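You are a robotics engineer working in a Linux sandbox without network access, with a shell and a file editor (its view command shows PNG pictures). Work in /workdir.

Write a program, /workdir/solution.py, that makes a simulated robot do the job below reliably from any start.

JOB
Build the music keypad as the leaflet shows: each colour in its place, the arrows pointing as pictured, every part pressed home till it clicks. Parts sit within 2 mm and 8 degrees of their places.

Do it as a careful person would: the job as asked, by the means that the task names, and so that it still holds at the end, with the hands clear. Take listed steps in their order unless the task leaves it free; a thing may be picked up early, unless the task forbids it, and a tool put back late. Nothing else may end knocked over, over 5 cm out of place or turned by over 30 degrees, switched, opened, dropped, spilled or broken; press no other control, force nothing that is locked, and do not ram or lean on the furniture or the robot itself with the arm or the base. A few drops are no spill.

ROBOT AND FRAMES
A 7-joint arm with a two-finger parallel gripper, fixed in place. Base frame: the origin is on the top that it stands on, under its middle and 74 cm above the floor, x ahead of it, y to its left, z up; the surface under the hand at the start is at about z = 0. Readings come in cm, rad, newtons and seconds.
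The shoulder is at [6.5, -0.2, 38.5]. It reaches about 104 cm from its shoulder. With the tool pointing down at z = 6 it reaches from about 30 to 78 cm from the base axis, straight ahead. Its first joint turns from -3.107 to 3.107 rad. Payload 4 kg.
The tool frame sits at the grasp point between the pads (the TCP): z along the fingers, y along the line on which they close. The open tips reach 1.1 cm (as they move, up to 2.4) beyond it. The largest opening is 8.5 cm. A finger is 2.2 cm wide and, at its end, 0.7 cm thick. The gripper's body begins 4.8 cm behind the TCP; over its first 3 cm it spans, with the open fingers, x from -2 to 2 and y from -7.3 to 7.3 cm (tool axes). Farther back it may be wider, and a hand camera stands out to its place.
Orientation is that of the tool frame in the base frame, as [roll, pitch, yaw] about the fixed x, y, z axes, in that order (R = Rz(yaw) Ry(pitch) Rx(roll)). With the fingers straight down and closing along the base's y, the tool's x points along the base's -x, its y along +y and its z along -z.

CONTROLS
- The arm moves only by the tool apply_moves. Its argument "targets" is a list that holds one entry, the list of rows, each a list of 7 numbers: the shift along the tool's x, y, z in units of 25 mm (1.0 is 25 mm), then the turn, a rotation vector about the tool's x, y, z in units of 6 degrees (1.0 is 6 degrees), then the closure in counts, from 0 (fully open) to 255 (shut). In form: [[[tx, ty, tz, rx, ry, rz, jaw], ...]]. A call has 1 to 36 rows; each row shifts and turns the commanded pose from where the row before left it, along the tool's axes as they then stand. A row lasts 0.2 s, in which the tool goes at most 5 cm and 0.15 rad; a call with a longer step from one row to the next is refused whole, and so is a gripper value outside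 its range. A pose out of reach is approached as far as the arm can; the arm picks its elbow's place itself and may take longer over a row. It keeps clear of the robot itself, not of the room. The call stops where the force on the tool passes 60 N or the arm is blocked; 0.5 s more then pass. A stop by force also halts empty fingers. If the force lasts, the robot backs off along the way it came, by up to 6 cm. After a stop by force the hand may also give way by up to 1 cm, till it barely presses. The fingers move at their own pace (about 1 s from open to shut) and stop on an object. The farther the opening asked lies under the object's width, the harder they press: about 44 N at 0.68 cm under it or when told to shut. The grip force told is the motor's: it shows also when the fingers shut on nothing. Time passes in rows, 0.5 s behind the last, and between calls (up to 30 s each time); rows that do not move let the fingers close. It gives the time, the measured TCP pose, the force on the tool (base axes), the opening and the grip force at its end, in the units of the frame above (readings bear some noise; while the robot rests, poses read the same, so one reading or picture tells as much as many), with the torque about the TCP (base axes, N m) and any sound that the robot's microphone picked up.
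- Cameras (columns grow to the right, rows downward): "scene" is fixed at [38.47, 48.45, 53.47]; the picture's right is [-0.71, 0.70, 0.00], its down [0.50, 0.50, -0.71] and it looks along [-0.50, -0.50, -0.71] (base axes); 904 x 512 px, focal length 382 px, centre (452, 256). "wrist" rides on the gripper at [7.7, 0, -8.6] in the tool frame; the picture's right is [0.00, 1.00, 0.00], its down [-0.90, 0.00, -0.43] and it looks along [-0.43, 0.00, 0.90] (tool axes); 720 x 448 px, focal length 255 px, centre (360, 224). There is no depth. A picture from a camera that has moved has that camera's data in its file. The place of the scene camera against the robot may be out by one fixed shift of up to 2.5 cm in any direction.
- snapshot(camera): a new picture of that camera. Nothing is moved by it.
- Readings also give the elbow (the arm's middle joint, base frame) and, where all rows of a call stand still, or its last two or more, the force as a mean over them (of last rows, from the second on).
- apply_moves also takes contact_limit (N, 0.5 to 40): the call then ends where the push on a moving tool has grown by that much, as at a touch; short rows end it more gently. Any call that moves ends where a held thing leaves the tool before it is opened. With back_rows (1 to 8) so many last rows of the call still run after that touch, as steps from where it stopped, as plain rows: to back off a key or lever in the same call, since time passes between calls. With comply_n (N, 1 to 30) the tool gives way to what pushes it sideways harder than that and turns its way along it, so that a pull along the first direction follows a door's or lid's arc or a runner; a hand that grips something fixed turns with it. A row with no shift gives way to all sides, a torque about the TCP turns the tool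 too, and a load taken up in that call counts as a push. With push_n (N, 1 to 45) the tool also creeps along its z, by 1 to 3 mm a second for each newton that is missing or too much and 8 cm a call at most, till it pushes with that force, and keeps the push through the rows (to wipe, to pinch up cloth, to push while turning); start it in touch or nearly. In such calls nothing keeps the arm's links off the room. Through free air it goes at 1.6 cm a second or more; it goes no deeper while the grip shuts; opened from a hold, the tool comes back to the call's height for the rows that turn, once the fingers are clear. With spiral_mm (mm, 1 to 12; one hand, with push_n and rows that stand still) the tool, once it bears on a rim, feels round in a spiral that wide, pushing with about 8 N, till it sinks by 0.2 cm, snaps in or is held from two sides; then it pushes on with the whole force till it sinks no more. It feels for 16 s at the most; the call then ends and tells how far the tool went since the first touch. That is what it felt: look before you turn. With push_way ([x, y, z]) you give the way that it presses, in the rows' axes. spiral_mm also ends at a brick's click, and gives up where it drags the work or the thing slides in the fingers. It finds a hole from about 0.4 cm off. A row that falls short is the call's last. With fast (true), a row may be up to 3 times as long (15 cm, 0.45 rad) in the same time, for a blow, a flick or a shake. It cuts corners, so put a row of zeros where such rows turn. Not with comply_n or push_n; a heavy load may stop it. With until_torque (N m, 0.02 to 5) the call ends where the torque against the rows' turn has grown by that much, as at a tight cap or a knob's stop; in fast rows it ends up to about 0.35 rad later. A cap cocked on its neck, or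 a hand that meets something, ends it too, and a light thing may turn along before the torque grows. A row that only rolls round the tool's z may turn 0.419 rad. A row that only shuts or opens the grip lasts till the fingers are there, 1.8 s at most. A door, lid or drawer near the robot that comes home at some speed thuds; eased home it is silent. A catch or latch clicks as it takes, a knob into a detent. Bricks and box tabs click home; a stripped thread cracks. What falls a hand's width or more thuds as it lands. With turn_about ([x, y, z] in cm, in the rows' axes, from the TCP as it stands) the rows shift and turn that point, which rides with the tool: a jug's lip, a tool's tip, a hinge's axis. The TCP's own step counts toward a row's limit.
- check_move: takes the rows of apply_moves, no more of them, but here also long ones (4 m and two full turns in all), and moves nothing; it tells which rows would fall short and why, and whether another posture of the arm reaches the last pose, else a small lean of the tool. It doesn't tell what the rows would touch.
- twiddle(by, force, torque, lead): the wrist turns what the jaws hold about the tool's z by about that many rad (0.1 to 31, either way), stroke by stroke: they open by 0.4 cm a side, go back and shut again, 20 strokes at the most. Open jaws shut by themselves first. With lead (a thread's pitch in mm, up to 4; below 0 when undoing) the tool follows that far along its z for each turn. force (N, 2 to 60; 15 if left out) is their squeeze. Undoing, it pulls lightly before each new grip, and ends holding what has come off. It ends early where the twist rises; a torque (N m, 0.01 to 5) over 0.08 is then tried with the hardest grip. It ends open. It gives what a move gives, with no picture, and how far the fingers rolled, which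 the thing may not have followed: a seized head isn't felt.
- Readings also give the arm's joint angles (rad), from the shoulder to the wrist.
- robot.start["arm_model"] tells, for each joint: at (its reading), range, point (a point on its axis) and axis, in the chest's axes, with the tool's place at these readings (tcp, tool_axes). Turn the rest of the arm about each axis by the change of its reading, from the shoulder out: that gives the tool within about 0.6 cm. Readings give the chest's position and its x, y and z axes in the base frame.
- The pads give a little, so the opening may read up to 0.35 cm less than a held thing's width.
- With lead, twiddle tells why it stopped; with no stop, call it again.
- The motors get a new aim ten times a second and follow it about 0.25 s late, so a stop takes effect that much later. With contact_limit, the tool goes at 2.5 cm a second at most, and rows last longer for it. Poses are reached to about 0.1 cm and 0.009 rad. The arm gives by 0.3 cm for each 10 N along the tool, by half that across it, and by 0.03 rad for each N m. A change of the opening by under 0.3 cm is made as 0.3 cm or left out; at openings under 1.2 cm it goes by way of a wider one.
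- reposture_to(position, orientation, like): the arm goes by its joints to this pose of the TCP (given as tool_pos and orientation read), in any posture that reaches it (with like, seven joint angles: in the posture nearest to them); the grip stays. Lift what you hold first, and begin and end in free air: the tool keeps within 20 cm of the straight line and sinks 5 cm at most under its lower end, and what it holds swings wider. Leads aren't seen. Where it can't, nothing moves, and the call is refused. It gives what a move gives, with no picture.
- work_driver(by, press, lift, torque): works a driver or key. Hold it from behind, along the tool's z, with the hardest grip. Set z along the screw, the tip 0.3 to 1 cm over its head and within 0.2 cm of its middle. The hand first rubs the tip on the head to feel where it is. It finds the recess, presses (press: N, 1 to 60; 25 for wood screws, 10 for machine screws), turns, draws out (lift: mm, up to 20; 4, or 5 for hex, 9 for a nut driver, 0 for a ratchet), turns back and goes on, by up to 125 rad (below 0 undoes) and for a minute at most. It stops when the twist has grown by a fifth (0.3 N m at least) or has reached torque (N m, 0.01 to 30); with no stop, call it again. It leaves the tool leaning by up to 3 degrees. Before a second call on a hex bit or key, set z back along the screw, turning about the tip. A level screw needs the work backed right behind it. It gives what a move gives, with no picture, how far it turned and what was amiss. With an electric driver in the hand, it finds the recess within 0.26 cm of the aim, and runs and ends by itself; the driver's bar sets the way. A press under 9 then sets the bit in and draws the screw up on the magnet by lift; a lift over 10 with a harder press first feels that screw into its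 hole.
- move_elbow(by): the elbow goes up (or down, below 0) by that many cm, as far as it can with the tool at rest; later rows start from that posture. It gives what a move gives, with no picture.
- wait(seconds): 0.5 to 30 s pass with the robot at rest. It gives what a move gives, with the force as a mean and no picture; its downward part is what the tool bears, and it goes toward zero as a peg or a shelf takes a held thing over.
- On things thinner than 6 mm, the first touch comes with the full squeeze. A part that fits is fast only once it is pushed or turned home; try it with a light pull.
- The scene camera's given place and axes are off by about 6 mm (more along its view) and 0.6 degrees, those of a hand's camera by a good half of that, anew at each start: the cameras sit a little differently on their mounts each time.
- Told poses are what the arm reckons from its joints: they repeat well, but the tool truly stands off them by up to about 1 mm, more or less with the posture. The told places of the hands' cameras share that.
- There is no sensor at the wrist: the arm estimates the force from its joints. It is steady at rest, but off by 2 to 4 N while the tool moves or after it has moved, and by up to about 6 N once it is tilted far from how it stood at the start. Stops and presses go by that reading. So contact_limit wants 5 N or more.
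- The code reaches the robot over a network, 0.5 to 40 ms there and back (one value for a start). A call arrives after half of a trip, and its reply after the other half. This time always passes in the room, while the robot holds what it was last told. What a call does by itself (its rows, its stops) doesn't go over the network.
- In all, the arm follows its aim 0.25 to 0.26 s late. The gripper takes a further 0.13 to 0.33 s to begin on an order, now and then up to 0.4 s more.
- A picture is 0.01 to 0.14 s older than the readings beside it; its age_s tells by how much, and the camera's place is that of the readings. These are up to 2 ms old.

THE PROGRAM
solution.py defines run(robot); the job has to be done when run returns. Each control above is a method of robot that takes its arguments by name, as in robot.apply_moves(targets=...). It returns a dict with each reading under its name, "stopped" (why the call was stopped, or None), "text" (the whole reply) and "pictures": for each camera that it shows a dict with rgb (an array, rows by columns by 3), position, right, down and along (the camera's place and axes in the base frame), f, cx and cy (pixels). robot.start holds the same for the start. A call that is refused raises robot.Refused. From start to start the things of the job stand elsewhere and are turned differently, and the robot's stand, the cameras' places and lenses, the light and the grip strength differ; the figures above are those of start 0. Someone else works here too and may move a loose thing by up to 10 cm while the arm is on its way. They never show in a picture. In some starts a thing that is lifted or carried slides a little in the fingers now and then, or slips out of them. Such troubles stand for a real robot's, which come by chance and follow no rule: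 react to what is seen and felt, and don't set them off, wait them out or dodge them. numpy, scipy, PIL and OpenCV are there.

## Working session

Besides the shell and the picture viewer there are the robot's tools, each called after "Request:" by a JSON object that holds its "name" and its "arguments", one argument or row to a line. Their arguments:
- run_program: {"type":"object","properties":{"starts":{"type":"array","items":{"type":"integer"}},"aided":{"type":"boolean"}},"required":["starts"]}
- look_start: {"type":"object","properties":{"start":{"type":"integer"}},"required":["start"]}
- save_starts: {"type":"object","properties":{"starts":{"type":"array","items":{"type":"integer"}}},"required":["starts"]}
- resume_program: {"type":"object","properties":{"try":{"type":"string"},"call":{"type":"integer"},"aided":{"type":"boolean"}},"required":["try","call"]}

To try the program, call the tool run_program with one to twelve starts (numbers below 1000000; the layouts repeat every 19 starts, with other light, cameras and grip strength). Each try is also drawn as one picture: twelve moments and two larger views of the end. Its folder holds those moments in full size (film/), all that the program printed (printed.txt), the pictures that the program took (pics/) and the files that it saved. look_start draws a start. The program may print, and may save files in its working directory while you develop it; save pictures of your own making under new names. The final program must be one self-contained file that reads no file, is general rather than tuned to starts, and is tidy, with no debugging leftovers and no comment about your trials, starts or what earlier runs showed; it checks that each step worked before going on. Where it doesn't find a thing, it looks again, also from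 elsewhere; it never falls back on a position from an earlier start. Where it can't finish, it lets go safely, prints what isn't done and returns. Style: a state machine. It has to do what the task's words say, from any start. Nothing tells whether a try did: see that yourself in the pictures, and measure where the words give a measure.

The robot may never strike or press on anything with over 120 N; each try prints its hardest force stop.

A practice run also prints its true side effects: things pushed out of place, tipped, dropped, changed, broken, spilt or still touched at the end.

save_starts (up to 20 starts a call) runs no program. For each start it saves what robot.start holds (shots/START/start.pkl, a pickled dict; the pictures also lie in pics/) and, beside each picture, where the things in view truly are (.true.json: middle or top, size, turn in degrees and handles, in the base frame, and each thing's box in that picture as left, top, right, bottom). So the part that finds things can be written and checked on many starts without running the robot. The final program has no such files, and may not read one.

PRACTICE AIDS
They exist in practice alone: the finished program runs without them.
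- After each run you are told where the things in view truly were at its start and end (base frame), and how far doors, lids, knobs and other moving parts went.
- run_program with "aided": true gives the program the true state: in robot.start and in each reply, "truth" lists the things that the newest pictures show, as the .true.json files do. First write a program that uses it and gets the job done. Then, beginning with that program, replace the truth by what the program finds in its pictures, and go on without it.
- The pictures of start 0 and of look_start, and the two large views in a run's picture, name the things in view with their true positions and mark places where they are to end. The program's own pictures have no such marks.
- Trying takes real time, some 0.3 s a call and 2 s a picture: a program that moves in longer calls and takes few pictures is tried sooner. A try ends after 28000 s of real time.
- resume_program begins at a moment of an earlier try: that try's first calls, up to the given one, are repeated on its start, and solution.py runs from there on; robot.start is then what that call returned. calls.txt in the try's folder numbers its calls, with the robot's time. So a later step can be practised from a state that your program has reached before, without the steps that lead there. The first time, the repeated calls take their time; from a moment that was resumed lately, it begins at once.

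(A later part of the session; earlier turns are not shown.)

```bash
cd /workdir && sed -n 1,700p solution.py
```

```text
"""Builds the music keypad: four switches, four caps and the knob, in the leaflet's order.

The program is a state machine (class Job).  It surveys the table with the wrist camera,
calibrates that camera on the case, and then finds, grips, fits, presses and checks one part
after the other.  Lengths are in cm, angles in rad, and poses are 4 x 4 matrices.
"""
import contextlib
import functools
import itertools
from dataclasses import dataclass, replace

import cv2
import numpy as np
from scipy import ndimage
from scipy.optimize import least_squares
from scipy.spatial.transform import Rotation


class Trouble(Exception):
    """A step did not work."""


class NoView(Trouble):
    """The camera cannot be brought to where it sees a point."""


# ------------------------------------------------------------------------------------ frames

UP = np.array([0.0, 0.0, 1.0])
CIRCLE = np.array([(np.cos(angle), np.sin(angle)) for angle in np.arange(20) * np.pi / 10])
SQUARE = np.array([(1.0, -1), (1, 1), (-1, 1), (-1, -1)])
ROW_TURN = 0.14                         # the largest turn in one row of a move


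def shift(x=0.0, y=0.0, z=0.0):
    pose = np.eye(4)
    pose[:3, 3] = x, y, z
    return pose


def turn(x=0.0, y=0.0, z=0.0):
    """The turn by a rotation vector."""
    pose = np.eye(4)
    pose[:3, :3] = cv2.Rodrigues(np.array([x, y, z], float))[0]
    return pose


def flat_pose(x, y, yaw):
    return shift(x, y) @ turn(z=yaw)


def inverse(pose):
    return np.linalg.inv(pose)


def apply(pose, points):
    return np.asarray(points, float) @ pose[:3, :3].T + pose[:3, 3]


def place(pose):
    return pose[:3, 3]


def rotvec(pose):
    return Rotation.from_matrix(pose[:3, :3]).as_rotvec()


def heading(pose):
    return np.arctan2(pose[1, 0], pose[0, 0])


def tilt(pose):
    """How far a pose's z is from pointing up."""
    return np.arccos(np.clip(pose[2, 2], -1, 1))


def lean(pose):
    """How far a pose's z is from pointing down."""
    return np.pi - tilt(pose)


def norm(vectors):
    return np.linalg.norm(vectors, axis=-1)


def unit(vectors):
    return vectors / np.maximum(norm(vectors), 1e-9)[..., None]


def wrap(angle):
    return (angle + np.pi) % (2 * np.pi) - np.pi


def apart(one, other):
    """The distance and the angle between two poses."""
    return norm(place(one) - place(other)), norm(rotvec(inverse(one) @ other))


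def ring(outline, size, height, at=(0, 0)):
    return np.c_[outline * size + at, np.full(len(outline), height)]


def level_grid(xs, ys, height):
    return np.dstack([*np.meshgrid(xs, ys, indexing='ij'), np.full((len(xs), len(ys)), height)])


def line(start, goal, step):
    """Poses on the straight way from start (left out) to goal, one for each row of a move."""
    way, spin = place(goal) - place(start), rotvec(inverse(start) @ goal)
    count = int(max(1, np.ceil(norm(way) / step), np.ceil(norm(spin) / ROW_TURN)))
    return [shift(*way * t) @ start @ turn(*spin * t) for t in np.arange(1, count + 1) / count]


# ---------------------------------------------------------------------- the arm and the room

DOWN = turn(x=np.pi)
BASE_AXIS = np.array([6.0, 0.0])
SHOULDER = np.array([0.5, 38.5])        # out from the base axis, height
UPPER_ARM, FOREARM, HAND_LENGTH = 42.1, 31.4, 31.0
SPAN = (25.3, 72.9)                     # usable distances from the shoulder to the wrist
MAX_ROLL = 2.6                          # usable roll of the hand against the arm's plane
MAX_BEND = 1.97                         # usable bend of the wrist
MAX_BEARING = 2.2
TRAVEL_HEIGHT = 7.5
JAW_WIDTHS = (0.0, 0.44, 1.13, 1.84, 2.53, 3.24, 4.53, 6.51, 8.51)
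JAW_COUNTS = (255, 240, 220, 200, 180, 160, 120, 60, 0)
PAD_HALF = 1.1
# The wrist camera's pose in the tool frame, as the robot tells it.
TOLD_MOUNT = shift(7.646, -0.145, -8.511) @ turn(y=-0.4437) @ turn(z=np.pi / 2)


def tip_reach(width):
    """How far the finger tips stand beyond the TCP."""
    return np.interp(width, (0.0, 2.0, 3.0, 5.0, 8.5), (2.42, 2.42, 2.34, 2.1, 1.07))


@functools.cache
def pad_balls(width):
    """Balls (x, y, z, radius) that fill the finger pads, out to their corners."""
    tip, half = tip_reach(width), width / 2
    balls = [(x, half + 0.35, tip - back, 0.35)
             for back in (0.35, 1.0, 1.8, 2.6, 3.4) for x in (-0.75, 0, 0.75)]
    balls += [(x, half + y, tip, 0) for x in (-PAD_HALF, 0, PAD_HALF) for y in (0, 0.7)]
    return np.vstack([balls, np.multiply(balls, (1, -1, 1, 1))])


@functools.cache
def hand_balls(width):
    """Balls that fill the whole hand: pads, links, body, wrist and camera."""
    tip, half = tip_reach(width), width / 2
    balls = list(pad_balls(width))
    joint, knuckle = (half + 2.55, tip - 5.1), (5.4 + 0.16 * width, -6.5 - 0.26 * width)
    links = [(half + 0.9, tip - 4.0), *np.linspace(joint, knuckle, 4), (4.0, -8.6)]
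    balls += [(x, side * y, z, 0.75) for y, z in links for side in (-1, 1) for x in (-0.9, 0.9)]
    balls += [(0, 0, z, 4.3) for z in (-10.5, -13)]
    balls += [(0, 0, z, 4.8) for z in range(-16, -32, -3)]
    balls += [(x, y, z, 0.9) for x in (7.0, 9.6) for y in (-1, 1) for z in (-8.8, -11.3)]
    balls += [(6.3, y, -15.5, 2.0) for y in (-3, 0, 3)]
    balls += [(-5.0, y, z, 1.3) for y in (-1.1, 1.1) for z in (-9.4, -12)]
    return np.array(balls)


def bearing(point):
    return np.arctan2(point[1] - BASE_AXIS[1], point[0] - BASE_AXIS[0])


def to_polar(pose):
    """A tool pose as: bearing and radius of the wrist, height of the TCP, roll, lean (two)."""
    wrist = place(pose) - HAND_LENGTH * pose[:3, 2]
    local = turn(z=-bearing(wrist)) @ pose
    axis = np.cross((0, 0, -1), local[:3, 2])
    slant = axis / np.sinc(np.arctan2(norm(axis), -local[2, 2]) / np.pi)
    return np.array([bearing(wrist), norm(wrist[:2] - BASE_AXIS), pose[2, 3],
                     heading(turn(*-slant) @ local), *slant[:2]])


def from_polar(polar):
    toward, radius, height, roll, lean_x, lean_y = polar
    pose = turn(z=toward) @ turn(lean_x, lean_y) @ turn(z=roll) @ DOWN
    wrist = BASE_AXIS + radius * np.array([np.cos(toward), np.sin(toward)])
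    return shift(*(wrist + HAND_LENGTH * pose[:2, 2]), height) @ pose


def wrist_span(poses):
    wrist = poses[..., :3, 3] - HAND_LENGTH * poses[..., :3, 2]
    return np.hypot(norm(wrist[..., :2] - BASE_AXIS) - SHOULDER[0], wrist[..., 2] - SHOULDER[1])


def strain(pose):
    """How awkward a tool pose is for the arm; infinite where it is out of reach."""
    span, (toward, radius, _, roll, _, _) = wrist_span(pose), to_polar(pose)
    if not SPAN[0] <= span <= SPAN[1] or abs(roll) > MAX_ROLL or abs(toward) > MAX_BEARING:
        return np.inf
    rise = pose[2, 3] - HAND_LENGTH * pose[2, 2] - SHOULDER[1]
    pitch = np.arctan2(radius - SHOULDER[0], rise) + np.arccos(
        (FOREARM ** 2 + span ** 2 - UPPER_ARM ** 2) / (2 * FOREARM * span))
    bent, aside, along = (turn(y=-pitch) @ turn(z=-toward) @ pose)[:3, 2]   # against the forearm
    twist = abs(roll) + 0.85 * np.arctan2(abs(aside), abs(bent) + 0.15)
    if along < np.cos(MAX_BEND) or twist > MAX_ROLL + 0.2:
        return np.inf
    return 0.1 * abs(roll) + 3 * max(0, twist - 2.1) + 0.3 * max(0, 28 - span, span - 70)


@dataclass
class Block:
    """An obstacle: a box, grown by a radius."""
    pose: np.ndarray
    half: tuple
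    radius: float

    def distance(self, points):
        out = abs((points - place(self.pose)) @ self.pose[:3, :3]) - self.half
        return norm(np.maximum(out, 0)) + np.minimum(out.max(-1), 0) - self.radius


TABLE = Block(shift(z=-50), (300, 300, 50), 0.05)
STAND = [Block(shift(1, 4.5, 8), (11, 16.5, 2), 0.6),       # plate
         Block(shift(z=3), (7, 7, 1), 3.0),                 # pedestal
         Block(shift(-5.5, 17, 70), (0, 0, 60), 4.0),       # pole
         Block(shift(6, 0, 26), (0, 0, 16), 5.5)]           # the arm's column


def clearance(blocks, poses, balls):
    """The least gap between the blocks and the hand's balls, over one or more tool poses."""
    poses = np.reshape(poses, (-1, 4, 4))
    centres = balls[:, :3] @ poses[:, :3, :3].transpose(0, 2, 1) + poses[:, None, :3, 3]
    return min((block.distance(centres) - balls[:, 3]).min() for block in blocks)


def backed_off(pose):
    """The pose drawn back along the fingers to the height at which the hand may travel."""
    return pose @ shift(z=-max(0, TRAVEL_HEIGHT - pose[2, 3]) / max(0.5, -pose[2, 2]))


def sweep(corners, step):
    """Tool poses on the way through some polar poses."""
    poses = []
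    for one, other in zip(corners, corners[1:]):
        way = other - one
        sway = norm(way[4:])
        length = norm([way[0] * (max(one[1], other[1]) + 10), way[1], way[2]]) + HAND_LENGTH * sway
        count = int(np.ceil(max(length / step, (abs(way[0] + way[3]) + sway) / ROW_TURN) - 1e-6))
        poses += [from_polar(one + way * (k + 1) / count) for k in range(count)]
    return poses


def detours(start, goal):
    """Ways from one polar pose to another, the plainest first."""
    def varied(polar, height, radius=None):
        return np.r_[polar[0], radius or polar[1], max(polar[2], height), polar[3:]]

    yield [start, goal]
    for height in (12, 18, 26, 34, 42):
        yield [start, varied(start, height), varied(goal, height), goal]
        for radius in (45, 36, 58) + (29,) * (height < 20):
            first, last = varied(start, height, radius), varied(goal, height, radius)
            yield [start, first, last, goal]
            yield [start, varied(start, height), first, last, varied(goal, height), goal]


class Arm:
    """The robot's controls, with the commanded pose and the last readings."""

    def __init__(self, robot):
        self.robot = robot
        self.jaw = 0.0
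        self.clicked = False            # whether a click has been heard
        self.read(robot.start)
        self.reset_aim()

    def read(self, reply):
        self.reply = reply
        self.pose = shift(*reply['tool_pos'])
        self.pose[:3, :3] = Rotation.from_euler('xyz', reply['orientation']).as_matrix()
        self.width = reply['grip_width']
        self.force = np.array(reply['contact_force'])
        self.listen(reply)

    def listen(self, reply):
        heard = ' '.join(text for text in reply['text'].splitlines() if 'heard' in text)
        self.clicked |= 'snap' in heard or 'click' in heard

    def holding(self):
        return self.jaw > 250 and self.width > 0.7

    def rows(self, start, poses):
        steps = [inverse(one) @ other for one, other in zip([start, *poses], poses)]
        return [[*(place(step) / 2.5).tolist(), *(rotvec(step) / np.radians(6)).tolist(), self.jaw]
                for step in steps]

    def follow(self, poses, pressing=False, **options):
        """Moves through the poses.  Tells whether the move ran to its end."""
        for first in range(0, len(poses), 36):
            batch = poses[first:first + 36]
            self.read(self.robot.apply_moves(targets=[self.rows(self.aim, batch)], **options))
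            if self.reply['stopped'] or 'out of reach' in self.reply['text']:
                self.reset_aim()
                return False
            moved = apart(self.aim, batch[-1])[0] > 0.2
            self.aim = batch[-1]
            if moved and not pressing:
                self.correct_aim()
        return True

    def reset_aim(self):
        self.aim, self.samples = self.pose, 1

    def correct_aim(self):
        """Averages out the scatter of single moves in what is known of the commanded pose."""
        self.samples = min(self.samples + 1, 5)
        error = inverse(self.aim) @ self.pose
        share = 1 / self.samples
        self.aim = self.aim @ shift(*place(error) * share) @ turn(*rotvec(error) * share)

    def straight(self, goal, step=2.0, **options):
        return self.follow(line(self.aim, goal, step), **options)

    def feel_round(self):
        """Bears down lightly and feels in a small spiral for the way in."""
        self.reset_aim()
        down = (-self.pose[2, :3]).tolist()
        self.follow([self.aim] * 2, pressing=True, push_n=10, spiral_mm=3, push_way=down)
        self.reset_aim()

    def bear_down(self, force):
        """Presses down in steps, till a click or till that force."""
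        for _ in range(12):
            if self.force[2] > (8 if self.clicked else force - 4):
                break
            if not self.follow([shift(z=-0.35) @ self.aim] * 2, pressing=True):
                break

    def unload(self):
        self.follow([shift(z=0.02) @ self.pose] * 2, pressing=True)

    def set_jaws(self, width):
        """The opening for the next rows."""
        self.jaw = float(np.interp(width, JAW_WIDTHS, JAW_COUNTS))

    def move_jaws(self, width):
        self.set_jaws(width)
        self.follow([self.aim] * 3)

    def route(self, goal, blocks):
        """Poses on a free way to the goal, or None."""
        asked = np.interp(-self.jaw, np.negative(JAW_COUNTS), JAW_WIDTHS)
        balls = hand_balls(max(self.width, asked))
        first, last = backed_off(self.aim), backed_off(goal)
        start, end = to_polar(first), to_polar(last)
        wrist_joint = self.reply['joint angles'][6]
        if abs(start[3]) > 2.4 and abs(wrist_joint) > 1.5:
            start[3] = wrist_joint + wrap(start[3] - wrist_joint)
        least = min(0, clearance(blocks, [first, last], balls) - 0.05)
        ends = wrist_span(np.array([first, last]))
        low, high = min(SPAN[0], *ends) - 0.3, max(SPAN[1], *ends) + 0.2
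        for corners in detours(start, end):
            poses = np.array([first, *sweep(corners, 2.0)])
            spans = wrist_span(poses)
            in_reach = low < spans.min() and spans.max() < high
            if in_reach and clearance(blocks, poses, balls) >= least:
                lift = line(self.aim, first, 2.0) if first[2, 3] > self.aim[2, 3] else []
                sink = line(last, goal, 2.0) if last[2, 3] > goal[2, 3] else []
                return lift + sweep(corners, 4.0) + sink
        return None

    def travel(self, goal, blocks):
        poses = self.route(goal, blocks)
        if poses is None:
            raise Trouble('no free way')
        if not self.follow(poses + [goal]) or apart(self.pose, goal)[0] > 0.5:
            self.reset_aim()
            raise Trouble('the arm did not get there')
        self.raise_elbow()

    def unfold(self, polar):
        """Goes to a high pose by the joints, into the plain posture with the elbow up."""
        goal = from_polar(polar)
        self.read(self.robot.reposture_to(
            position=place(goal).tolist(),
            orientation=Rotation.from_matrix(goal[:3, :3]).as_euler('xyz').tolist(),
            like=[float(polar[0]), 0.2, 0.0, 1.8, 0.0, 1.1, float(polar[3])]))
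        self.reset_aim()

    def twisted(self):
        return abs(wrap(self.reply['joint angles'][4])) > 2.0

    def untwist(self, toward, blocks):
        """Turns a flipped wrist back, at a high pose where it is stretched and hardly swings."""
        polar = [toward, 27, 22, np.clip(to_polar(self.aim)[3], -MAX_ROLL, MAX_ROLL), 0, -0.4]
        self.follow(self.route(from_polar(polar), blocks) or [])
        if self.pose[2, 3] > 15:
            self.unfold(polar)

    def raise_elbow(self):
        """Brings an elbow that has swung out back over the arm."""
        polar = to_polar(self.pose)
        elbow = np.array(self.reply['elbow'][:2]) - BASE_AXIS
        aside = abs(elbow @ (-np.sin(polar[0]), np.cos(polar[0])))
        if aside > 12 and abs(polar[3]) < 2.2 and self.pose[2, 3] > TRAVEL_HEIGHT - 0.5:
            self.read(self.robot.move_elbow(by=30))


# ---------------------------------------------------------------------------------- pictures

WOOD = np.float32([143, 113, 77])       # the table's colour in white light
# Colours by how they differ from the wood: hue (degrees), its tolerance, the least strength.
HUES = {'red': (15, 23, 0.35), 'pink': (62, 24, 0.24), 'blue': (120, 22, 0.6),
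        'teal': (159, 15, 0.4), 'green': (203, 29, 0.3), 'yellow': (-86, 22, 0.3),
        'orange': (-37, 27, 0.24), 'grey': (120, 32, 0.14)}


def chroma(rgb):
    logs = np.log(rgb + 8)
    return logs[..., (0, 2)] - logs[..., 1:2]


def ramp(values, middle, width):
    return np.clip(0.5 + (values - middle) / width, 0, 1).astype(np.float32)


def blur(image, sigma):
    return cv2.GaussianBlur(image, (0, 0), sigma)


def grown(mask, margin):
    return cv2.dilate(mask, np.ones((2 * margin + 1,) * 2, np.uint8)).astype(np.float32)


class View:
    """A wrist picture with the camera's pose."""

    def __init__(self, picture, width):
        self.rgb = picture['rgb'].astype(np.float32)
        self.focal = picture['f']
        self.centre = np.array([picture['cx'], picture['cy']]) - 0.5
        self.told = shift(*picture['position'])
        axes = np.array([picture['right'], picture['down'], picture['along']]).T
        self.told[:3, :3] = Rotation.from_matrix(axes).as_matrix()
        self.tool = self.told @ inverse(TOLD_MOUNT)
        self.width = width
        self.keypad = np.zeros(self.rgb.shape[:2], np.float32)
        self.set_mount(np.eye(4))

    def set_mount(self, mount):
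        """Takes the correction from the camera's told pose to its true one."""
        self.camera = self.told @ mount
        self.eye = place(self.camera)

    def project(self, points):
        local = (np.asarray(points) - self.eye) @ self.camera[:3, :3]
        return local[..., :2] / np.maximum(local[..., 2:], 1e-3) * self.focal + self.centre

    def ground(self, pixel, height):
        """The point at that height which a pixel shows."""
        ray = self.camera[:3, :3] @ np.r_[pixel - self.centre, self.focal]
        return self.eye + ray * (height - self.eye[2]) / min(ray[2], -1e-3)

    def scale(self, point):
        """Pixels for each cm at that point."""
        return self.focal / max((point - self.eye) @ self.camera[:3, 2], 1e-3)

    def sample(self, image, pixels):
        """The image's values at an array of pixels; zero outside it."""
        grid = np.clip(pixels, -1e4, 1e4).astype(np.float32).reshape(len(pixels), -1, 2)
        values = cv2.remap(image, grid, None, cv2.INTER_LINEAR)
        return values.reshape(pixels.shape[:-1] + image.shape[2:])

    def outline(self, points):
        """The mask of a convex solid."""
        corners = np.clip(self.project(points), -3000, 3000).round().astype(np.int32)
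        mask = np.zeros(self.rgb.shape[:2], np.uint8)
        return cv2.fillConvexPoly(mask, cv2.convexHull(corners), 1)

    def mask_hand(self, margin):
        """Marks where the picture is free of the hand, with a margin in pixels."""
        tip, half = tip_reach(self.width), self.width / 2
        pad = [(PAD_HALF, y, z) for y in (half, half + 0.75) for z in (tip, tip - 3.8)]
        finger = [(1.4, half + 0.8, tip - 2.0), (1.4, half + 3.2, tip - 4.6), (1.4, 7.0, -7.0),
                  (2.0, half + 0.4, tip - 3.4), (2.0, 1.0, -7.0)]
        hand = np.zeros(self.rgb.shape[:2], np.uint8)
        hand[int(0.87 * len(hand)):] = 1
        for corners, side in itertools.product((pad, finger), (-1, 1)):
            solid = np.vstack([np.multiply(corners, (x, side, 1)) for x in (-1, 1)])
            hand |= self.outline(apply(self.tool, solid))
        self.free = 1 - grown(hand, margin)

    def mask_keypad(self, case, seated):
        """Marks where the picture shows only the dark case and the parts seated in it."""
        plate = self.outline(apply(case, CASE.solids[0].high)) * self.free
        if plate.any():
            parts = sum(grown(self.outline(apply(seat, shape.corners)), 2)
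                        for shape, seat in seated)
            lighter = self.light - np.median(self.light[plate > 0])
            bright = self.colour('grey') * ramp(lighter, 0.3, 0.2)
            body = grown(self.outline(apply(case, CASE.corners)), 2)
            self.keypad = np.minimum(1, body * (1 - bright) + parts)

    def sort_colours(self, wood):
        """Rates each pixel's likeness to each colour, against the table around it."""
        soft = blur(self.rgb, 0.7)
        woody = (norm(chroma(soft) - chroma(wood)) < 0.12) & (soft[..., 1] > 0.4 * wood[1])
        weight = (woody * self.free)[..., None]
        small = cv2.resize(np.dstack([soft * weight, weight]), None, fx=0.125, fy=0.125,
                           interpolation=cv2.INTER_AREA)
        sums = blur(small, 3)
        table = (sums[..., :3] + 0.02 * wood) / (sums[..., 3:] + 0.02)
        even = soft / cv2.resize(table / WOOD, self.free.shape[::-1])
        tint = chroma(even) - chroma(WOOD)
        strength, hue = norm(tint), np.degrees(np.arctan2(tint[..., 1], tint[..., 0]))
        self.light = np.log((even + 8) / (WOOD + 8)).mean(-1)
        rated = {'wood': ramp(-strength, -0.14, 0.1)}
        for name, (middle, spread, least) in HUES.items():
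            off = abs((hue - middle + 180) % 360 - 180)
            rated[name] = ramp(strength, least, 0.5 * least) * ramp(-off, -spread, 8)
        rated['dark'] = ramp(-self.light, 0.45, 0.3) * ramp(tint[..., 1] - tint[..., 0], 0.1, 0.15)
        rated['grey'] *= ramp(-strength, -0.6, 0.15) * ramp(self.light, -0.55, 0.3)
        self.ratings = {name: cv2.convertScaleAbs(rated[name], alpha=255) for name in rated}

    def colour(self, name):
        """Each pixel's likeness to that colour, from 0 to 1."""
        return self.ratings[name].astype(np.float32) / 255

    def loose(self, name):
        """Each pixel's likeness to a loose part of that colour."""
        return self.colour(name) * (1 - self.keypad if name == 'grey' else 1)


def hidden(point, eye, blocks):
    """Whether one of the blocks stands between the eye and the point."""
    sight = np.linspace(point, eye, 60)
    return any((block.distance(sight) + block.radius).min() < 0.3 for block in blocks)


def table_colour(views):
    """The commonest colour of the surface around the robot's stand."""
    grid = level_grid(*(centre + np.arange(-42.0, 43) for centre in BASE_AXIS), 0)
    around = abs(norm(grid[..., :2] - BASE_AXIS) - 32) < 10
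    colours = np.zeros((0, 3), np.float32)
    for view in views:
        pixels = view.project(grid)
        shown = (view.sample(view.free, pixels) > 0.9) & (norm((grid - view.eye)[..., :2]) < 40)
        colours = np.vstack([colours, view.sample(blur(view.rgb, 1.5), pixels)[around & shown]])
    if len(colours) < 50:
        raise Trouble('the table is not in sight')
    colours = colours[colours[:, 1] > 0.7 * np.median(colours[:, 1])]
    alike = norm(chroma(colours[::5, None]) - chroma(colours)) < 0.07
    return np.median(colours[alike[alike.sum(1).argmax()]], axis=0)


# ---------------------------------------------------------------------------- finding things

SHEET = shift(y=-9.65) @ turn(x=np.radians(63))     # the printed sheet in the leaflet's frame
SHEET_MARKS = {
    'pink': [(-16.5, 7.3), (-11.3, 12.7)], 'orange': [(-13.5, 6.7), (-15.3, 12.7)],
    'dark': [(-15, 19.5)], 'blue': [(-6.3, 20.6)], 'red': [(-3.7, 20.3)], 'teal': [(13.6, 20.6)],
    'yellow': [(3.7, 20.8)], 'green': [(6.3, 20.4)],
    'grey': [*itertools.product(range(-20, 21, 10), (1, 15)), (10, 6), (-4, 6), (-20, 8), (20, 8)]}
CASE_HALF, CASE_TOP = (6.2, 2.4), 1.7
SOCKETS = -4.1 + 1.905 * np.arange(4)
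SHAFT, SHAFT_TOP = 4.4, 2.8
CAP_TOP, KNOB_TOP = 1.05, 1.6


def find_leaflet(views):
    """The votes for the leaflet's likeliest pose, by the colours on its sheet, and that pose."""
    marks = [(colour, apply(SHEET, (s, t, 0)))
             for colour, spots in SHEET_MARKS.items() for s, t in spots]
    marks += [('wood', np.array([x, y, 0])) for x in (-20, -10, 0, 10, 20) for y in (-11, -16)]
    axis, pad = np.arange(-115.0, 116), 27
    votes = []
    for colour, point in marks:
        alike, seen = [], []
        for view in views:
            pixels = view.project(level_grid(axis, axis, point[2]))
            alike.append(view.sample(view.colour(colour) * view.free, pixels))
            seen.append(view.sample(view.free, pixels))
        if colour in ('grey', 'wood'):
            votes.append((1.3 * sum(alike) - sum(seen)) / np.maximum(sum(seen), 1))
        else:   # a small mark counts if any view shows it
            votes.append(4 * np.max(alike, 0) - np.max(seen, 0))
    best, size = (0, None), len(axis) - 2 * pad
    for yaw in np.radians(np.arange(0, 360, 2)):
        points = apply(turn(z=yaw), [point for _, point in marks])
        corners = (points[:, :2].round() + pad).astype(int)
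        total = sum(vote[i:i + size, j:j + size] for vote, (i, j) in zip(votes, corners))
        i, j = np.unravel_index(total.argmax(), total.shape)
        if total[i, j] > best[0]:
            best = total[i, j], flat_pose(axis[i + pad], axis[j + pad], yaw)
    return best


def leaflet_blocks(leaflet):
    """The leaflet on its prop, and the wall behind it."""
    return [Block(leaflet @ SHEET @ shift(0, 14.85, -3), (21, 14.9, 3), 1.5),
            Block(leaflet @ shift(y=58), (300, 50, 300), 1.0)]


def on_table(leaflet, point):
    """Whether a point lies on the part of the table that is worked on."""
    x, y, _ = apply(inverse(leaflet), point)
    in_reach = norm(point[:2] - BASE_AXIS) < 99 and abs(bearing(point)) < MAX_BEARING
    return -45 < x < 52 and -64 < y < 0 and in_reach


def roughness(point, views):
    """How much light and shade the views show on the table around a point."""
    square = point + level_grid(*[np.linspace(-5.5, 5.5, 45)] * 2, 0)
    spreads = []
    for view in views:
        pixels = view.project(square)
        if view.sample(view.free, pixels).min() > 0.9 and not hidden(point, view.eye, STAND):
            spreads.append(np.ptp(view.sample(view.light, pixels)))
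    return np.median(spreads) if spreads else 0.6


def table_places(leaflet, views):
    """Points of the table that are clear of the robot's stand, each with its roughness."""
    points = apply(leaflet, level_grid(range(-28, 38, 2), range(-50, -17, 2), 0)).reshape(-1, 3)
    return [(point, roughness(point, views)) for point in points
            if min(block.distance(point + 8 * UP) for block in STAND) >= 12]


@dataclass
class Spot:
    """A patch of one colour that is about as large as a part."""
    colour: str
    point: np.ndarray
    score: float
    range: float = 99.0     # from how far it was seen


def find_spots(view, colour):
    """The patches of one colour; a lone one counts with all that is not wood around it."""
    def patches(likeness):
        return cv2.connectedComponentsWithStats((likeness * view.free > 0.5).astype(np.uint8))[1:]

    own = view.loose(colour)
    labels, boxes, centres = patches(own)
    foreign = np.maximum((1 - view.colour('wood')) * (1 - view.keypad), own)
    things, thing_boxes, thing_centres = patches(foreign)
    spots, taken = [], set()
    for label in np.argsort(-boxes[1:, 4])[:(boxes[1:, 4] >= 8).sum()] + 1:
        box, centre, share = boxes[label], centres[label], 1.0
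        scale = view.scale(view.ground(centre, 0.9))
        thing = things[box[1], box[0] + (labels[box[1], box[0]:] == label).argmax()]
        if thing in taken:
            continue
        if thing_boxes[thing, 4] < 8 * scale ** 2:
            taken.add(thing)
            inside = things == thing
            areas = {name: view.colour(name)[inside].sum() / scale ** 2 for name in HUES}
            areas['grey'] *= 0.2    # gloss makes any colour look grey
            mine, others = areas.pop(colour), max(areas.values())
            share = min(1, mine / max(0.12, 0.6 * others))
            if share == 1 and others < 1.2:
                box, centre = thing_boxes[thing], thing_centres[thing]
        area, length = box[4] / scale ** 2, box[2:4].max() / scale
        if 0.25 < area < 13 and length < 6:
            around = centre + CIRCLE * (0.5 * length + 0.7) * scale
            alone = view.sample(view.colour('wood'), around).mean()
            score = min(1, area / 1.8) * (0.3 + 0.7 * alone) * (0.5 + 0.5 * share)
            spots.append(Spot(colour, view.ground(centre, 0.9), score))
    return spots


def guess_case(view, in_sight):
    """The rough pose of the case, as a slab on bare wood, or None."""
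    step = 0.25
    middle = view.ground(np.array([view.centre[0], 0.6 * view.centre[1]]), CASE_TOP)
    reach = min(70, 2 * view.eye[2])
    axis = np.arange(-reach, reach, step)
    pixels = view.project(level_grid(middle[0] + axis, middle[1] + axis, CASE_TOP))
    solid = view.sample((1 - 2 * view.colour('wood')) * view.free, pixels)
    x, y, _ = level_grid(*[np.arange(-34, 35) * step] * 2, 0).transpose(2, 0, 1)
    best, yaws = np.zeros_like(solid), np.zeros_like(solid)
    for yaw in np.radians(np.arange(0, 180, 6)):
        along, across = x * np.cos(yaw) + y * np.sin(yaw), y * np.cos(yaw) - x * np.sin(yaw)
        out = np.maximum(abs(along) - CASE_HALF[0], abs(across) - CASE_HALF[1])
        slab, border = out < 0, (out > 0.3) & (out < 1.9)
        kernel = (slab / slab.sum() - border / border.sum()) / 2
        match = cv2.filter2D(solid, -1, kernel.astype(np.float32))
        yaws[match > best] = yaw
        best = np.maximum(best, match)
    peaks = np.argwhere((best > 0.55) & (best == ndimage.maximum_filter(best, 21)))
    for i, j in sorted(peaks, key=lambda peak: -best[tuple(peak)]):
        pose = flat_pose(middle[0] + axis[i], middle[1] + axis[j], yaws[i, j])
        if in_sight(view, apply(pose, CASE_TOP * UP)):
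            return pose
    return None


# ------------------------------------------------------------------- shapes and how they fit

OWN, DARK, PALE = 1, 2, 3               # paints; a pale face takes on the colour of what it faces
BODY, PRINT, FAINT = 0, 1, 2            # groups of edges


@dataclass
class Solid:
    """A convex solid between two rings."""
```

```bash
cd /workdir && sed -n 700,1160p solution.py
```

```text
    """A convex solid between two rings."""
    low: np.ndarray
    high: np.ndarray
    faces: list
    normals: np.ndarray
    offsets: np.ndarray
    paint: int


class Shape:
    """Solids stacked along z, with points along the edges that a camera can see."""

    def __init__(self, spacing):
        self.spacing = spacing
        self.solids, self.marks = [], []
        self.corners = np.zeros((0, 3))
        # For each point: its place, its direction, two normals, and (crease, outline, group).
        self.edges = np.zeros((0, 5, 3))

    def add_edge(self, start, end, normals, crease, outline, group):
        count = max(1, round(norm(end - start) / self.spacing))
        for t in (np.arange(count) + 1) / (count + 1):
            row = [start + t * (end - start), unit(end - start), *normals, (crease, outline, group)]
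            self.edges = np.r_[self.edges, [row]]

    def add_mark(self, corners, group=PRINT):
        """A flat outline on a top face."""
        self.marks.append(corners)
        for start, end in zip(corners, np.roll(corners, -1, 0)):
            self.add_edge(start, end, (UP, UP), 1.0, 1.0, group)

    def add_solid(self, low, high, paint, foot=1.0, top=1.0, crease=0.4, group=BODY):
        """A solid between two rings; foot, top and crease tell how well those edges show."""
        after = np.roll(np.arange(len(low)), -1)
        sides = unit(np.cross(low[after] - low, high - low))
        for one, other in enumerate(after):
            self.add_edge(low[one], low[other], (sides[one], -UP), crease * foot, foot, group)
            self.add_edge(high[one], high[other], (sides[one], UP), crease * top, top, group)
            if high[0, 2] - low[0, 2] > 0.3:
                self.add_edge(low[other], high[other], sides[[one, other]], 0.0, 1.0, group)
        faces = [*np.stack([low, low[after], high[after], high], axis=1), low, high]
        normals = np.vstack([sides, -UP, UP])
        offsets = (normals * [face[0] for face in faces]).sum(1)
        self.solids.append(Solid(low, high, faces, normals, offsets, paint))
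        self.corners = np.vstack([self.corners, low, high])

    def covers(self, points, eye, margin):
        """Which of the points (in the shape's own frame) it hides from the eye."""
        covered, way = np.zeros(len(points), bool), unit(eye - points)
        for solid in self.solids:
            slope = way @ solid.normals.T
            slope[abs(slope) < 1e-9] = 1e-9
            cut = (solid.offsets + margin - points @ solid.normals.T) / slope
            enter, leave = np.where(slope < 0, cut, 0).max(1), np.where(slope >= 0, cut, 99).min(1)
            covered |= leave > np.maximum(enter, 0)
        return covered

    def visible(self, pose, view, others=()):
        """The edge points that the view shows, with their weights."""
        eye = apply(inverse(pose), view.eye)
        points = self.edges[:, 0]
        facing = (self.edges[:, 2:4] * (eye - points)[:, None]).sum(-1) > 0
        weight = np.choose(facing.sum(1), [0, self.edges[:, 4, 1], self.edges[:, 4, 0]])
        weight = weight * ~self.covers(points, eye, -0.02)
        for shape, there in others:
            into = inverse(there) @ pose
            weight = weight * ~shape.covers(apply(into, points), apply(into, eye), 0.08)
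        weight = weight * (view.sample(view.free, view.project(apply(pose, points))) > 0.9)
        return self.edges[weight > 0], weight[weight > 0]

    def draw(self, pose, view, corner, size):
        """For a square cut from the view, the face that each pixel would show, and its paint."""
        image, paints = np.zeros((size, size), np.uint8), [0]
        eye = apply(inverse(pose), view.eye)

        def nearness(solid):
            return -abs(eye[2] - np.clip(eye[2], solid.low[0, 2], solid.high[0, 2]))

        for solid in sorted(self.solids, key=nearness):
            facing = solid.normals @ eye - solid.offsets
            skyward = unit(2 * facing[:, None] * solid.normals - eye) @ pose[2, :3] > 0.1
            for k in np.flatnonzero(facing > 0):
                pixels = (view.project(apply(pose, solid.faces[k])) - corner) * 16
                cv2.fillConvexPoly(image, pixels.round().astype(np.int32), len(paints), shift=4)
                paints.append(OWN if solid.paint == PALE and skyward[k] else solid.paint)
        return image, np.array(paints)[image]


def case_shape():
    shape = Shape(0.4)
    body = [ring(SQUARE, CASE_HALF, z) for z in (0, CASE_TOP)]
    shaft = [ring(CIRCLE[::2], 0.3, z, (SHAFT, 0)) for z in (CASE_TOP, SHAFT_TOP - 0.1)]
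    shape.add_solid(*body, DARK, foot=0.0, crease=0.8)
    shape.add_solid(*shaft, PALE, foot=0.0, group=FAINT)
    for screw in SQUARE * (5.7, 1.9):
        shape.add_mark(ring(CIRCLE[::2], 0.18, CASE_TOP + 0.02, screw))
    for x in SOCKETS:
        shape.add_mark(ring(SQUARE, 0.71, CASE_TOP, (x, 0)), FAINT)
    return shape


def switch_shape():
    shape = Shape(0.22)
    shape.add_solid(ring(CIRCLE[::2], 0.2, 0), ring(CIRCLE[::2], 0.2, 0.3), DARK, 0.0, 0.0)
    shape.add_solid(ring(SQUARE, 0.62, 0.3), ring(SQUARE, 0.695, 0.45), DARK, 0.3, 0.0)
    shape.add_solid(ring(SQUARE, 0.695, 0.45), ring(SQUARE, 0.695, 0.8), DARK, 0.0, 0.0)
    shape.add_solid(ring(SQUARE, 0.78, 0.8), ring(SQUARE, 0.78, 0.9), OWN)
    shape.add_solid(ring(SQUARE, 0.72, 0.9), ring(SQUARE, 0.56, 1.45), OWN, 0.0)
    shape.add_solid(ring(SQUARE, 0.2, 1.45), ring(SQUARE, 0.2, 1.8), OWN, 0.0, 0.3)
    return shape


def cap_shape(icon, paint=OWN):
    shape = Shape(0.16)
    shape.add_solid(ring(SQUARE, 0.9, 0), ring(SQUARE, 0.7, CAP_TOP), paint, 0.7, 0.7)
    for outline in icon:
        shape.add_mark(ring(outline, 1, CAP_TOP))
    return shape


def knob_shape():
    shape = Shape(0.3)
    shape.add_solid(ring(CIRCLE, 1.1, 0), ring(CIRCLE, 1.1, KNOB_TOP), PALE, 0.5)
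    return shape


CASE = case_shape()


def edge_profiles(view, pose, edges, reach):
    """How fast the colour changes across each edge point, up to reach pixels to either side."""
    pixels = view.project(apply(pose, edges[:, 0]))
    along = unit(view.project(apply(pose, edges[:, 0] + 0.01 * edges[:, 1])) - pixels)
    across = along[:, ::-1] * (-1, 1)
    offsets = np.arange(-reach - 2, reach + 2.01, 0.25)
    lines = pixels[:, None] + offsets[:, None] * across[:, None]
    colours = sum(view.sample(view.rgb, lines + k * along[:, None]) for k in (-0.8, 0, 0.8)) / 3
    change = norm(ndimage.gaussian_filter1d(np.sqrt(colours + 8) * 20, 2.0, axis=1, order=1)) * 4
    return pixels, across, offsets[7:-7], change[:, 7:-7]


def find_edges(view, pose, edges, reach):
    """Where the picture has an edge near each point: pixels, normals, and how clear it is."""
    pixels, across, offsets, change = edge_profiles(view, pose, edges, reach)
    peaks = (change[:, 1:-1] >= change[:, :-2]) & (change[:, 1:-1] >= change[:, 2:])
    merit = peaks * np.sqrt(change[:, 1:-1]) * np.exp(-0.5 * (offsets[1:-1] / reach) ** 2)
    best, rows = merit.argmax(1) + 1, np.arange(len(edges))
    before, peak, after = (change[rows, best + k] for k in (-1, 0, 1))
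    found = merit.max(1) > 0
    offset = offsets[best] + 0.125 * (before - after) / np.minimum(before - 2 * peak + after, -1e-6)
    return pixels + across * (offset * found)[:, None], across, found * ramp(peak, 6, 7)


def nudged(pose, change, pivot):
    """The pose shifted, and turned about a point of its own, along the axes of the room."""
    centre = apply(pose, pivot)
    return shift(*centre + change[:3]) @ turn(*change[3:]) @ shift(*-centre) @ pose


class Match:
    """A shape's edge points in sight, each paired with an edge of the picture near by."""

    def __init__(self, shape, pose, view, reach, others=()):
        self.view = view
        self.edges, self.weight = shape.visible(pose, view, others)
        if len(self.edges) < 8:
            raise Trouble('too little is in sight')
        self.pixels, self.across, self.clear = find_edges(view, pose, self.edges, reach)

    def misses(self, pose):
        """By how many pixels the points miss their edges with the shape in that pose."""
        pixels = self.view.project(apply(pose, self.edges[:, 0]))
        return ((pixels - self.pixels) * self.across).sum(1)

    def residuals(self, pose, reach):
        """The misses, weighted so that faint edges and outliers count for little."""
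        gaps, scale = self.misses(pose) * self.weight * self.clear, max(0.35, reach / 4)
        return np.sign(gaps) * scale * np.sqrt(np.log1p((gaps / scale) ** 2))


def support(shape, pose, view, others=(), group=BODY):
    """The share of a group of the shape's edges in sight that the picture bears out."""
    match = Match(shape, pose, view, 1.5, others)
    met = match.clear * np.exp(-0.5 * (match.misses(pose) / 0.7) ** 2)
    chosen = match.edges[:, 4, 2] == group
    return np.average(met, weights=match.weight * chosen) if chosen.sum() >= 8 else 0.0


def fit(shape, pose, views, slack, reaches, others=(), axes=np.eye(3)):
    """Moves the pose till the shape's edges lie on those of the views.

    Slack tells how far it may be off: along and about the three axes.
    """
    pivot, slack = shape.edges[:, 0].mean(0), np.array(slack)
    loose = slack > 0

    def moved(values):
        change = np.zeros(6)
        change[loose] = values * slack[loose]
        return nudged(pose, (change.reshape(2, 3) @ axes.T).ravel(), pivot)

    def residuals(values):
        there = moved(values)
        return np.concatenate([match.residuals(there, reach) for match in matches] + [values])

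    values = np.zeros(loose.sum())
    for reach in reaches:
        matches = [Match(shape, moved(values), view, reach, others) for view in views]
        values = least_squares(residuals, values, method='lm', xtol=1e-4, ftol=1e-4).x
    return moved(values)


def fit_case(pose, view, others=(), reaches=(5, 3, 2, 1.5), rise=0.1, height=0.0):
    """The case's pose near the given one, and whether its outline and screws are there."""
    level = shift(z=height) @ flat_pose(*place(pose)[:2], heading(pose))
    pose = fit(CASE, level, [view], (3, 3, rise, 0, 0, 0.5), reaches, others)
    outline, screws = (support(CASE, pose, view, others, group) for group in (BODY, PRINT))
    return pose, outline > 0.58 and screws > 0.38


def solve_mount(views, poses):
    """The camera's true mount, the case's pose, and how far each view of it still disagrees."""
    slack = np.r_[[0.4] * 3, [0.008] * 3, 3, 3, 0.5]
    start = shift(*np.mean([place(pose)[:2] for pose in poses], axis=0)) @ turn(z=heading(poses[0]))

    def solved(values):
        change = values * slack
        mount = shift(*change[:3]) @ turn(*change[3:6])
        for view in views:
            view.set_mount(mount)
        return mount, start @ flat_pose(*change[6:])

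    def residuals(values):
        case = solved(values)[1]
        return np.concatenate([match.residuals(case, reach) for match in matches] + [values])

    values = np.zeros(9)
    for reach in (12, 2, 1.5, 1.5):
        matches = [Match(CASE, pose, view, min(reach, 2)) for view, pose in zip(views, poses)]
        values = least_squares(residuals, values, method='lm', xtol=1e-4, ftol=1e-4).x
        mount, case = solved(values)
        poses = [fit_case(case, view, reaches=(2, 1.5))[0] for view in views]
    return mount, case, [apart(case, pose)[0] for pose in poses]


# --------------------------------------------------------------------------------- the parts

PLAY = [np.array([(-0.245, -0.37), (0.37, 0), (-0.245, 0.37)])]
SKIP = [np.array([(-0.357, -0.33), (0.19, 0), (-0.357, 0.33)]), SQUARE * (0.063, 0.33) + (0.297, 0)]
BACK = [-outline for outline in SKIP]
RECORD = [CIRCLE * 0.325]


@dataclass
class Kind:
    """What the parts of one sort have in common."""
    seat: float             # height of its foot when it is home
    entry: float            # how far above that it can first touch the case
    entered: float          # how far above that it is known to have found its way in
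    width: float
    grip: float             # height of the finger tips above its foot while it is fitted
    band: tuple             # where the pads hold well: half its length, from and to which height
    faces: int              # ways round in which it can be gripped
    rests: tuple            # tilts at which it can lie, in degrees
    landings: tuple         # tilts at which it may be let go
    drop: float             # how far above the table it may be let go


SWITCH = Kind(seat=0.9, entry=0.8, entered=0.42, width=1.56, grip=0.56, band=(0.7, 0.82, 0.88),
              faces=4, rests=(0, 34, 77, 112, 138, 180), landings=(0, 34, 77), drop=0.0)
CAP = Kind(seat=2.37, entry=0.35, entered=0.28, width=1.8, grip=0.25, band=(0.7, 0.1, 0.7),
           faces=4, rests=(0, 101, 180), landings=(0, 25, 101), drop=0.25)
KNOB = Kind(seat=1.7, entry=1.1, entered=0.3, width=2.2, grip=0.5, band=(0.1, 0.3, 1.5),
            faces=24, rests=(0, 90, 180), landings=(0, 20, 90), drop=0.25)


@dataclass(eq=False)
class Part:
    name: str
    colour: str
    kind: Kind
    shape: Shape
    x: float                # its place along the case
    turns: int              # ways round in which it may sit
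    pose: np.ndarray = None
    clicked: bool = False
    home: bool = False

    def seat(self, case):
        return case @ shift(self.x, 0, self.kind.seat)

    def middle(self):
        return np.array([0, 0, self.shape.corners[:, 2].max() / 2])

    def lowest(self, pose):
        return apply(pose, self.shape.corners)[:, 2].min()


def leaflet_parts():
    """The parts in the leaflet's order; the case's x runs toward the knob."""
    parts = [Part(f'{colour} switch', colour, SWITCH, switch_shape(), x, 4)
             for colour, x in zip(('blue', 'red', 'yellow', 'green'), SOCKETS)]
    return parts + [Part('teal cap', 'teal', CAP, cap_shape(BACK), SOCKETS[0], 1),
                    Part('white cap', 'grey', CAP, cap_shape(PLAY, PALE), SOCKETS[1], 1),
                    Part('pink cap', 'pink', CAP, cap_shape(RECORD), SOCKETS[2], 4),
                    Part('orange cap', 'orange', CAP, cap_shape(SKIP), SOCKETS[3], 1),
                    Part('knob', 'grey', KNOB, knob_shape(), SHAFT, 24)]


def triangulate(views, pixels):
    """The point that lies nearest to the rays through the pixels."""
    rays = [unit(view.camera[:3, :3] @ np.r_[pixel - view.centre, view.focal])
            for view, pixel in zip(views, pixels)]
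    across = [np.eye(3) - np.outer(ray, ray) for ray in rays]
    feet = [matrix @ view.eye for matrix, view in zip(across, views)]
    return np.linalg.solve(sum(across), sum(feet))


class Patch:
    """The square of a view around a point, with each pixel's evidence for each paint."""

    def __init__(self, view, colour, point):
        self.view = view
        self.size = 2 * int(2.0 * view.scale(point))
        self.play = self.size // 5
        self.corner = np.round(view.project(point)) - self.size // 2
        steps = np.arange(-self.play, self.size + self.play)
        pixels = self.corner + np.dstack(np.meshgrid(steps, steps))
        free = view.sample(view.free, pixels)
        gloss = np.maximum(view.loose('grey'), ramp(view.light, 0.2, 0.15) * (1 - view.keypad))
        own = np.maximum(view.loose(colour), 0.62 * gloss)
        off_keypad = 1 - view.keypad
        black = np.max([ramp(-view.light, 0.9, 0.6), view.colour('dark'), view.colour('grey')], 0)
        maps = {OWN: own - (1 - own) * (0.4 + 0.6 * off_keypad),
                DARK: (black * (1 - 0.7 * view.colour(colour)) - 0.5) * off_keypad,
                PALE: (0.9 * (1 - view.colour('wood')) - 0.1) * off_keypad}
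        self.evidence = {paint: view.sample(image, pixels) * free for paint, image in maps.items()}
        coloured = view.sample(view.loose(colour), pixels) * free
        self.total = max(coloured.sum(), 1.8 * view.scale(point) ** 2)
        inner = (slice(self.play, self.play + self.size),) * 2
        self.coloured = ndimage.minimum_filter(coloured, 3)[inner] > 0.5
        self.shades = view.sample(view.light, pixels)[inner][self.coloured]

    def scores(self, shape, pose):
        """How well the shape explains the patch, for each shift within the play."""
        _, paints = shape.draw(pose, self.view, self.corner, self.size)
        return sum(cv2.matchTemplate(evidence, (paints == paint).astype(np.float32), cv2.TM_CCORR)
                   for paint, evidence in self.evidence.items()) / self.total

    def score(self, shape, pose):
        return self.scores(shape, pose)[self.play, self.play]

    def best(self, shape, pose):
        _, score, _, at = cv2.minMaxLoc(self.scores(shape, pose))
        return score, np.array(at) - self.play

    def shading(self, shape, pose):
        """The share of the light and shade on the coloured pixels that the faces account for."""
        if len(self.shades) < 10:
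            return 0
        faces = shape.draw(pose, self.view, self.corner, self.size)[0][self.coloured]
        means = np.bincount(faces, self.shades) / np.maximum(np.bincount(faces), 1)
        return means[faces].var() / (self.shades.var() + 0.002)


def icon_match(shape, pose, views):
    """How well the dark print on a cap's top agrees with its icon, from -1 to 1."""
    axis = np.arange(-13, 14) * 0.04
    inked = np.zeros((len(axis), len(axis)), np.uint8)
    for mark in shape.marks:
        corners = (mark[:, 1::-1] / 0.04 + 13) * 16
        cv2.fillConvexPoly(inked, corners.round().astype(np.int32), 1, shift=4)
    icon = blur(inked.astype(np.float32), 1).ravel()
    face = apply(pose, level_grid(axis, axis, CAP_TOP))
    prints = [-view.sample(view.rgb, view.project(face)).sum(-1).ravel() for view in views]
    return np.mean([unit(dark - dark.mean()) @ unit(icon - icon.mean()) for dark in prints])


def bore_match(pose, views):
    """Above 0 where the views show a bore in the knob's lower end and none in its upper end."""
    votes, weights = 0, 0.2
    for view in views:
        facing = unit(view.eye - place(pose)) @ pose[:3, 2]
        rings = [ring(CIRCLE, radius, KNOB_TOP * (facing > 0)) for radius in (0.15, 0.7)]
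        middle, rim = view.sample(view.light, view.project(apply(pose, rings)))
        bore = ramp(np.median(rim) - middle.mean(), 0.25, 0.3)
        weight = ramp(abs(facing), 0.3, 0.4)
        votes, weights = votes + weight * np.sign(facing) * (0.5 - bore), weights + weight
    return votes / weights


def colour_at_seat(part, case, view):
    """How clearly a part's colour shows at its seat, from 0 to 1; glossy faces may lack it."""
    body = part.shape.solids[-2 if part.kind is SWITCH else -1]
    mask = view.outline(apply(part.seat(case), np.vstack([body.low, body.high])))
    return min(1, 2.5 * (view.colour(part.colour) * mask).sum() / max(1, mask.sum()))


def settle(part, pose, views, others=(), reaches=(3, 2, 1.5, 1.2)):
    """Fits a part that lies still; it keeps to its tilt, and to the table if it is near that."""
    lying = 0.1 < tilt(pose) < 3
    low = part.lowest(pose) < 0.35
    if low:
        pose = shift(z=-part.lowest(pose)) @ pose
    yaw = np.arctan2(pose[1, 2], pose[0, 2])
    sway = 0.0 if low else 0.05
    spin = 0.3 if lying or part.kind is not KNOB else 0.0
    slack = (1, 1, 0.05 if low else 1, sway, 0.05 if lying else sway, spin)
    return fit(part.shape, pose, views, slack, reaches, others, turn(z=yaw)[:3, :3])


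def sunk(part, pose, case):
    """How deep the part would reach into the table or into the case, the sockets aside."""
    x, y, z = apply(inverse(case) @ pose, part.shape.corners).T
    off_socket = np.maximum(abs(x[:, None] - SOCKETS).min(1), abs(y)) - 0.75
    inside = np.min([CASE_HALF[0] - abs(x), CASE_HALF[1] - abs(y), CASE_TOP - z, 3 * off_socket], 0)
    return max(0, inside.max(), -z.min())


def guesses(part, patches, point):
    """Rough poses for a part near the point: the likeliest for each way in which it can lie."""
    views = [patch.view for patch in patches]
    for rest in np.radians(part.kind.rests):
        whole = 360 if 0 < rest < np.pi else 360 / part.kind.faces
        poses = [shift(*point) @ turn(z=yaw) @ turn(y=rest) @ shift(*-part.middle())
                 for yaw in np.radians(np.arange(0, whole, 7.5))]
        matches = [[patch.best(part.shape, pose) for patch in patches] for pose in poses]
        scores = np.array([sum(score for score, _ in match) for match in matches])
        for quarter in range(0, len(poses), 12):
            near = (scores.argmax() + quarter + np.arange(-4, 5)) % len(poses)
            best = near[scores[near].argmax()]
            pixels = [view.project(point) + off for view, (_, off) in zip(views, matches[best])]
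            pose = shift(*triangulate(views, pixels) - point) @ poses[best]
            for k in range(4 if part.kind is CAP and rest == 0 else 1):
                yield pose @ turn(z=k * np.pi / 2)


def rate(part, pose, patches, keypad):
    """How well a pose agrees with the colours, the edges and the details in the views."""
    views = [patch.view for patch in patches]
    area = min(1.2, np.mean([patch.score(part.shape, pose) for patch in patches]))
    edges = np.mean([support(part.shape, pose, view, keypad) for view in views])
    if part.kind is SWITCH:
        details = 0.8 * np.mean([patch.shading(part.shape, pose) for patch in patches]) - 0.25
    elif part.kind is KNOB:
        details = bore_match(pose, views) - 0.4
    else:
        details = icon_match(part.shape, pose, views) - 0.6 if tilt(pose) < 0.5 else 0
    return (area + edges + details) / 2 - 0.4 * max(0, sunk(part, pose, keypad[0][1]) - 0.2)


def estimate(part, views, point, keypad):
    """How surely the part lies near the point, whichever way up, and its pose."""
    patches = [Patch(view, part.colour, point) for view in views]
    expected = UP if part.pose is None else part.pose[:3, 2]
    rated = [(0, None)]
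    for guess in guesses(part, patches, point):
        with contextlib.suppress(Trouble):
            pose = settle(part, guess, views, keypad)
            rated.append((rate(part, pose, patches, keypad) + 0.03 * pose[:3, 2] @ expected, pose))
    return max(rated, key=lambda entry: entry[0])
```

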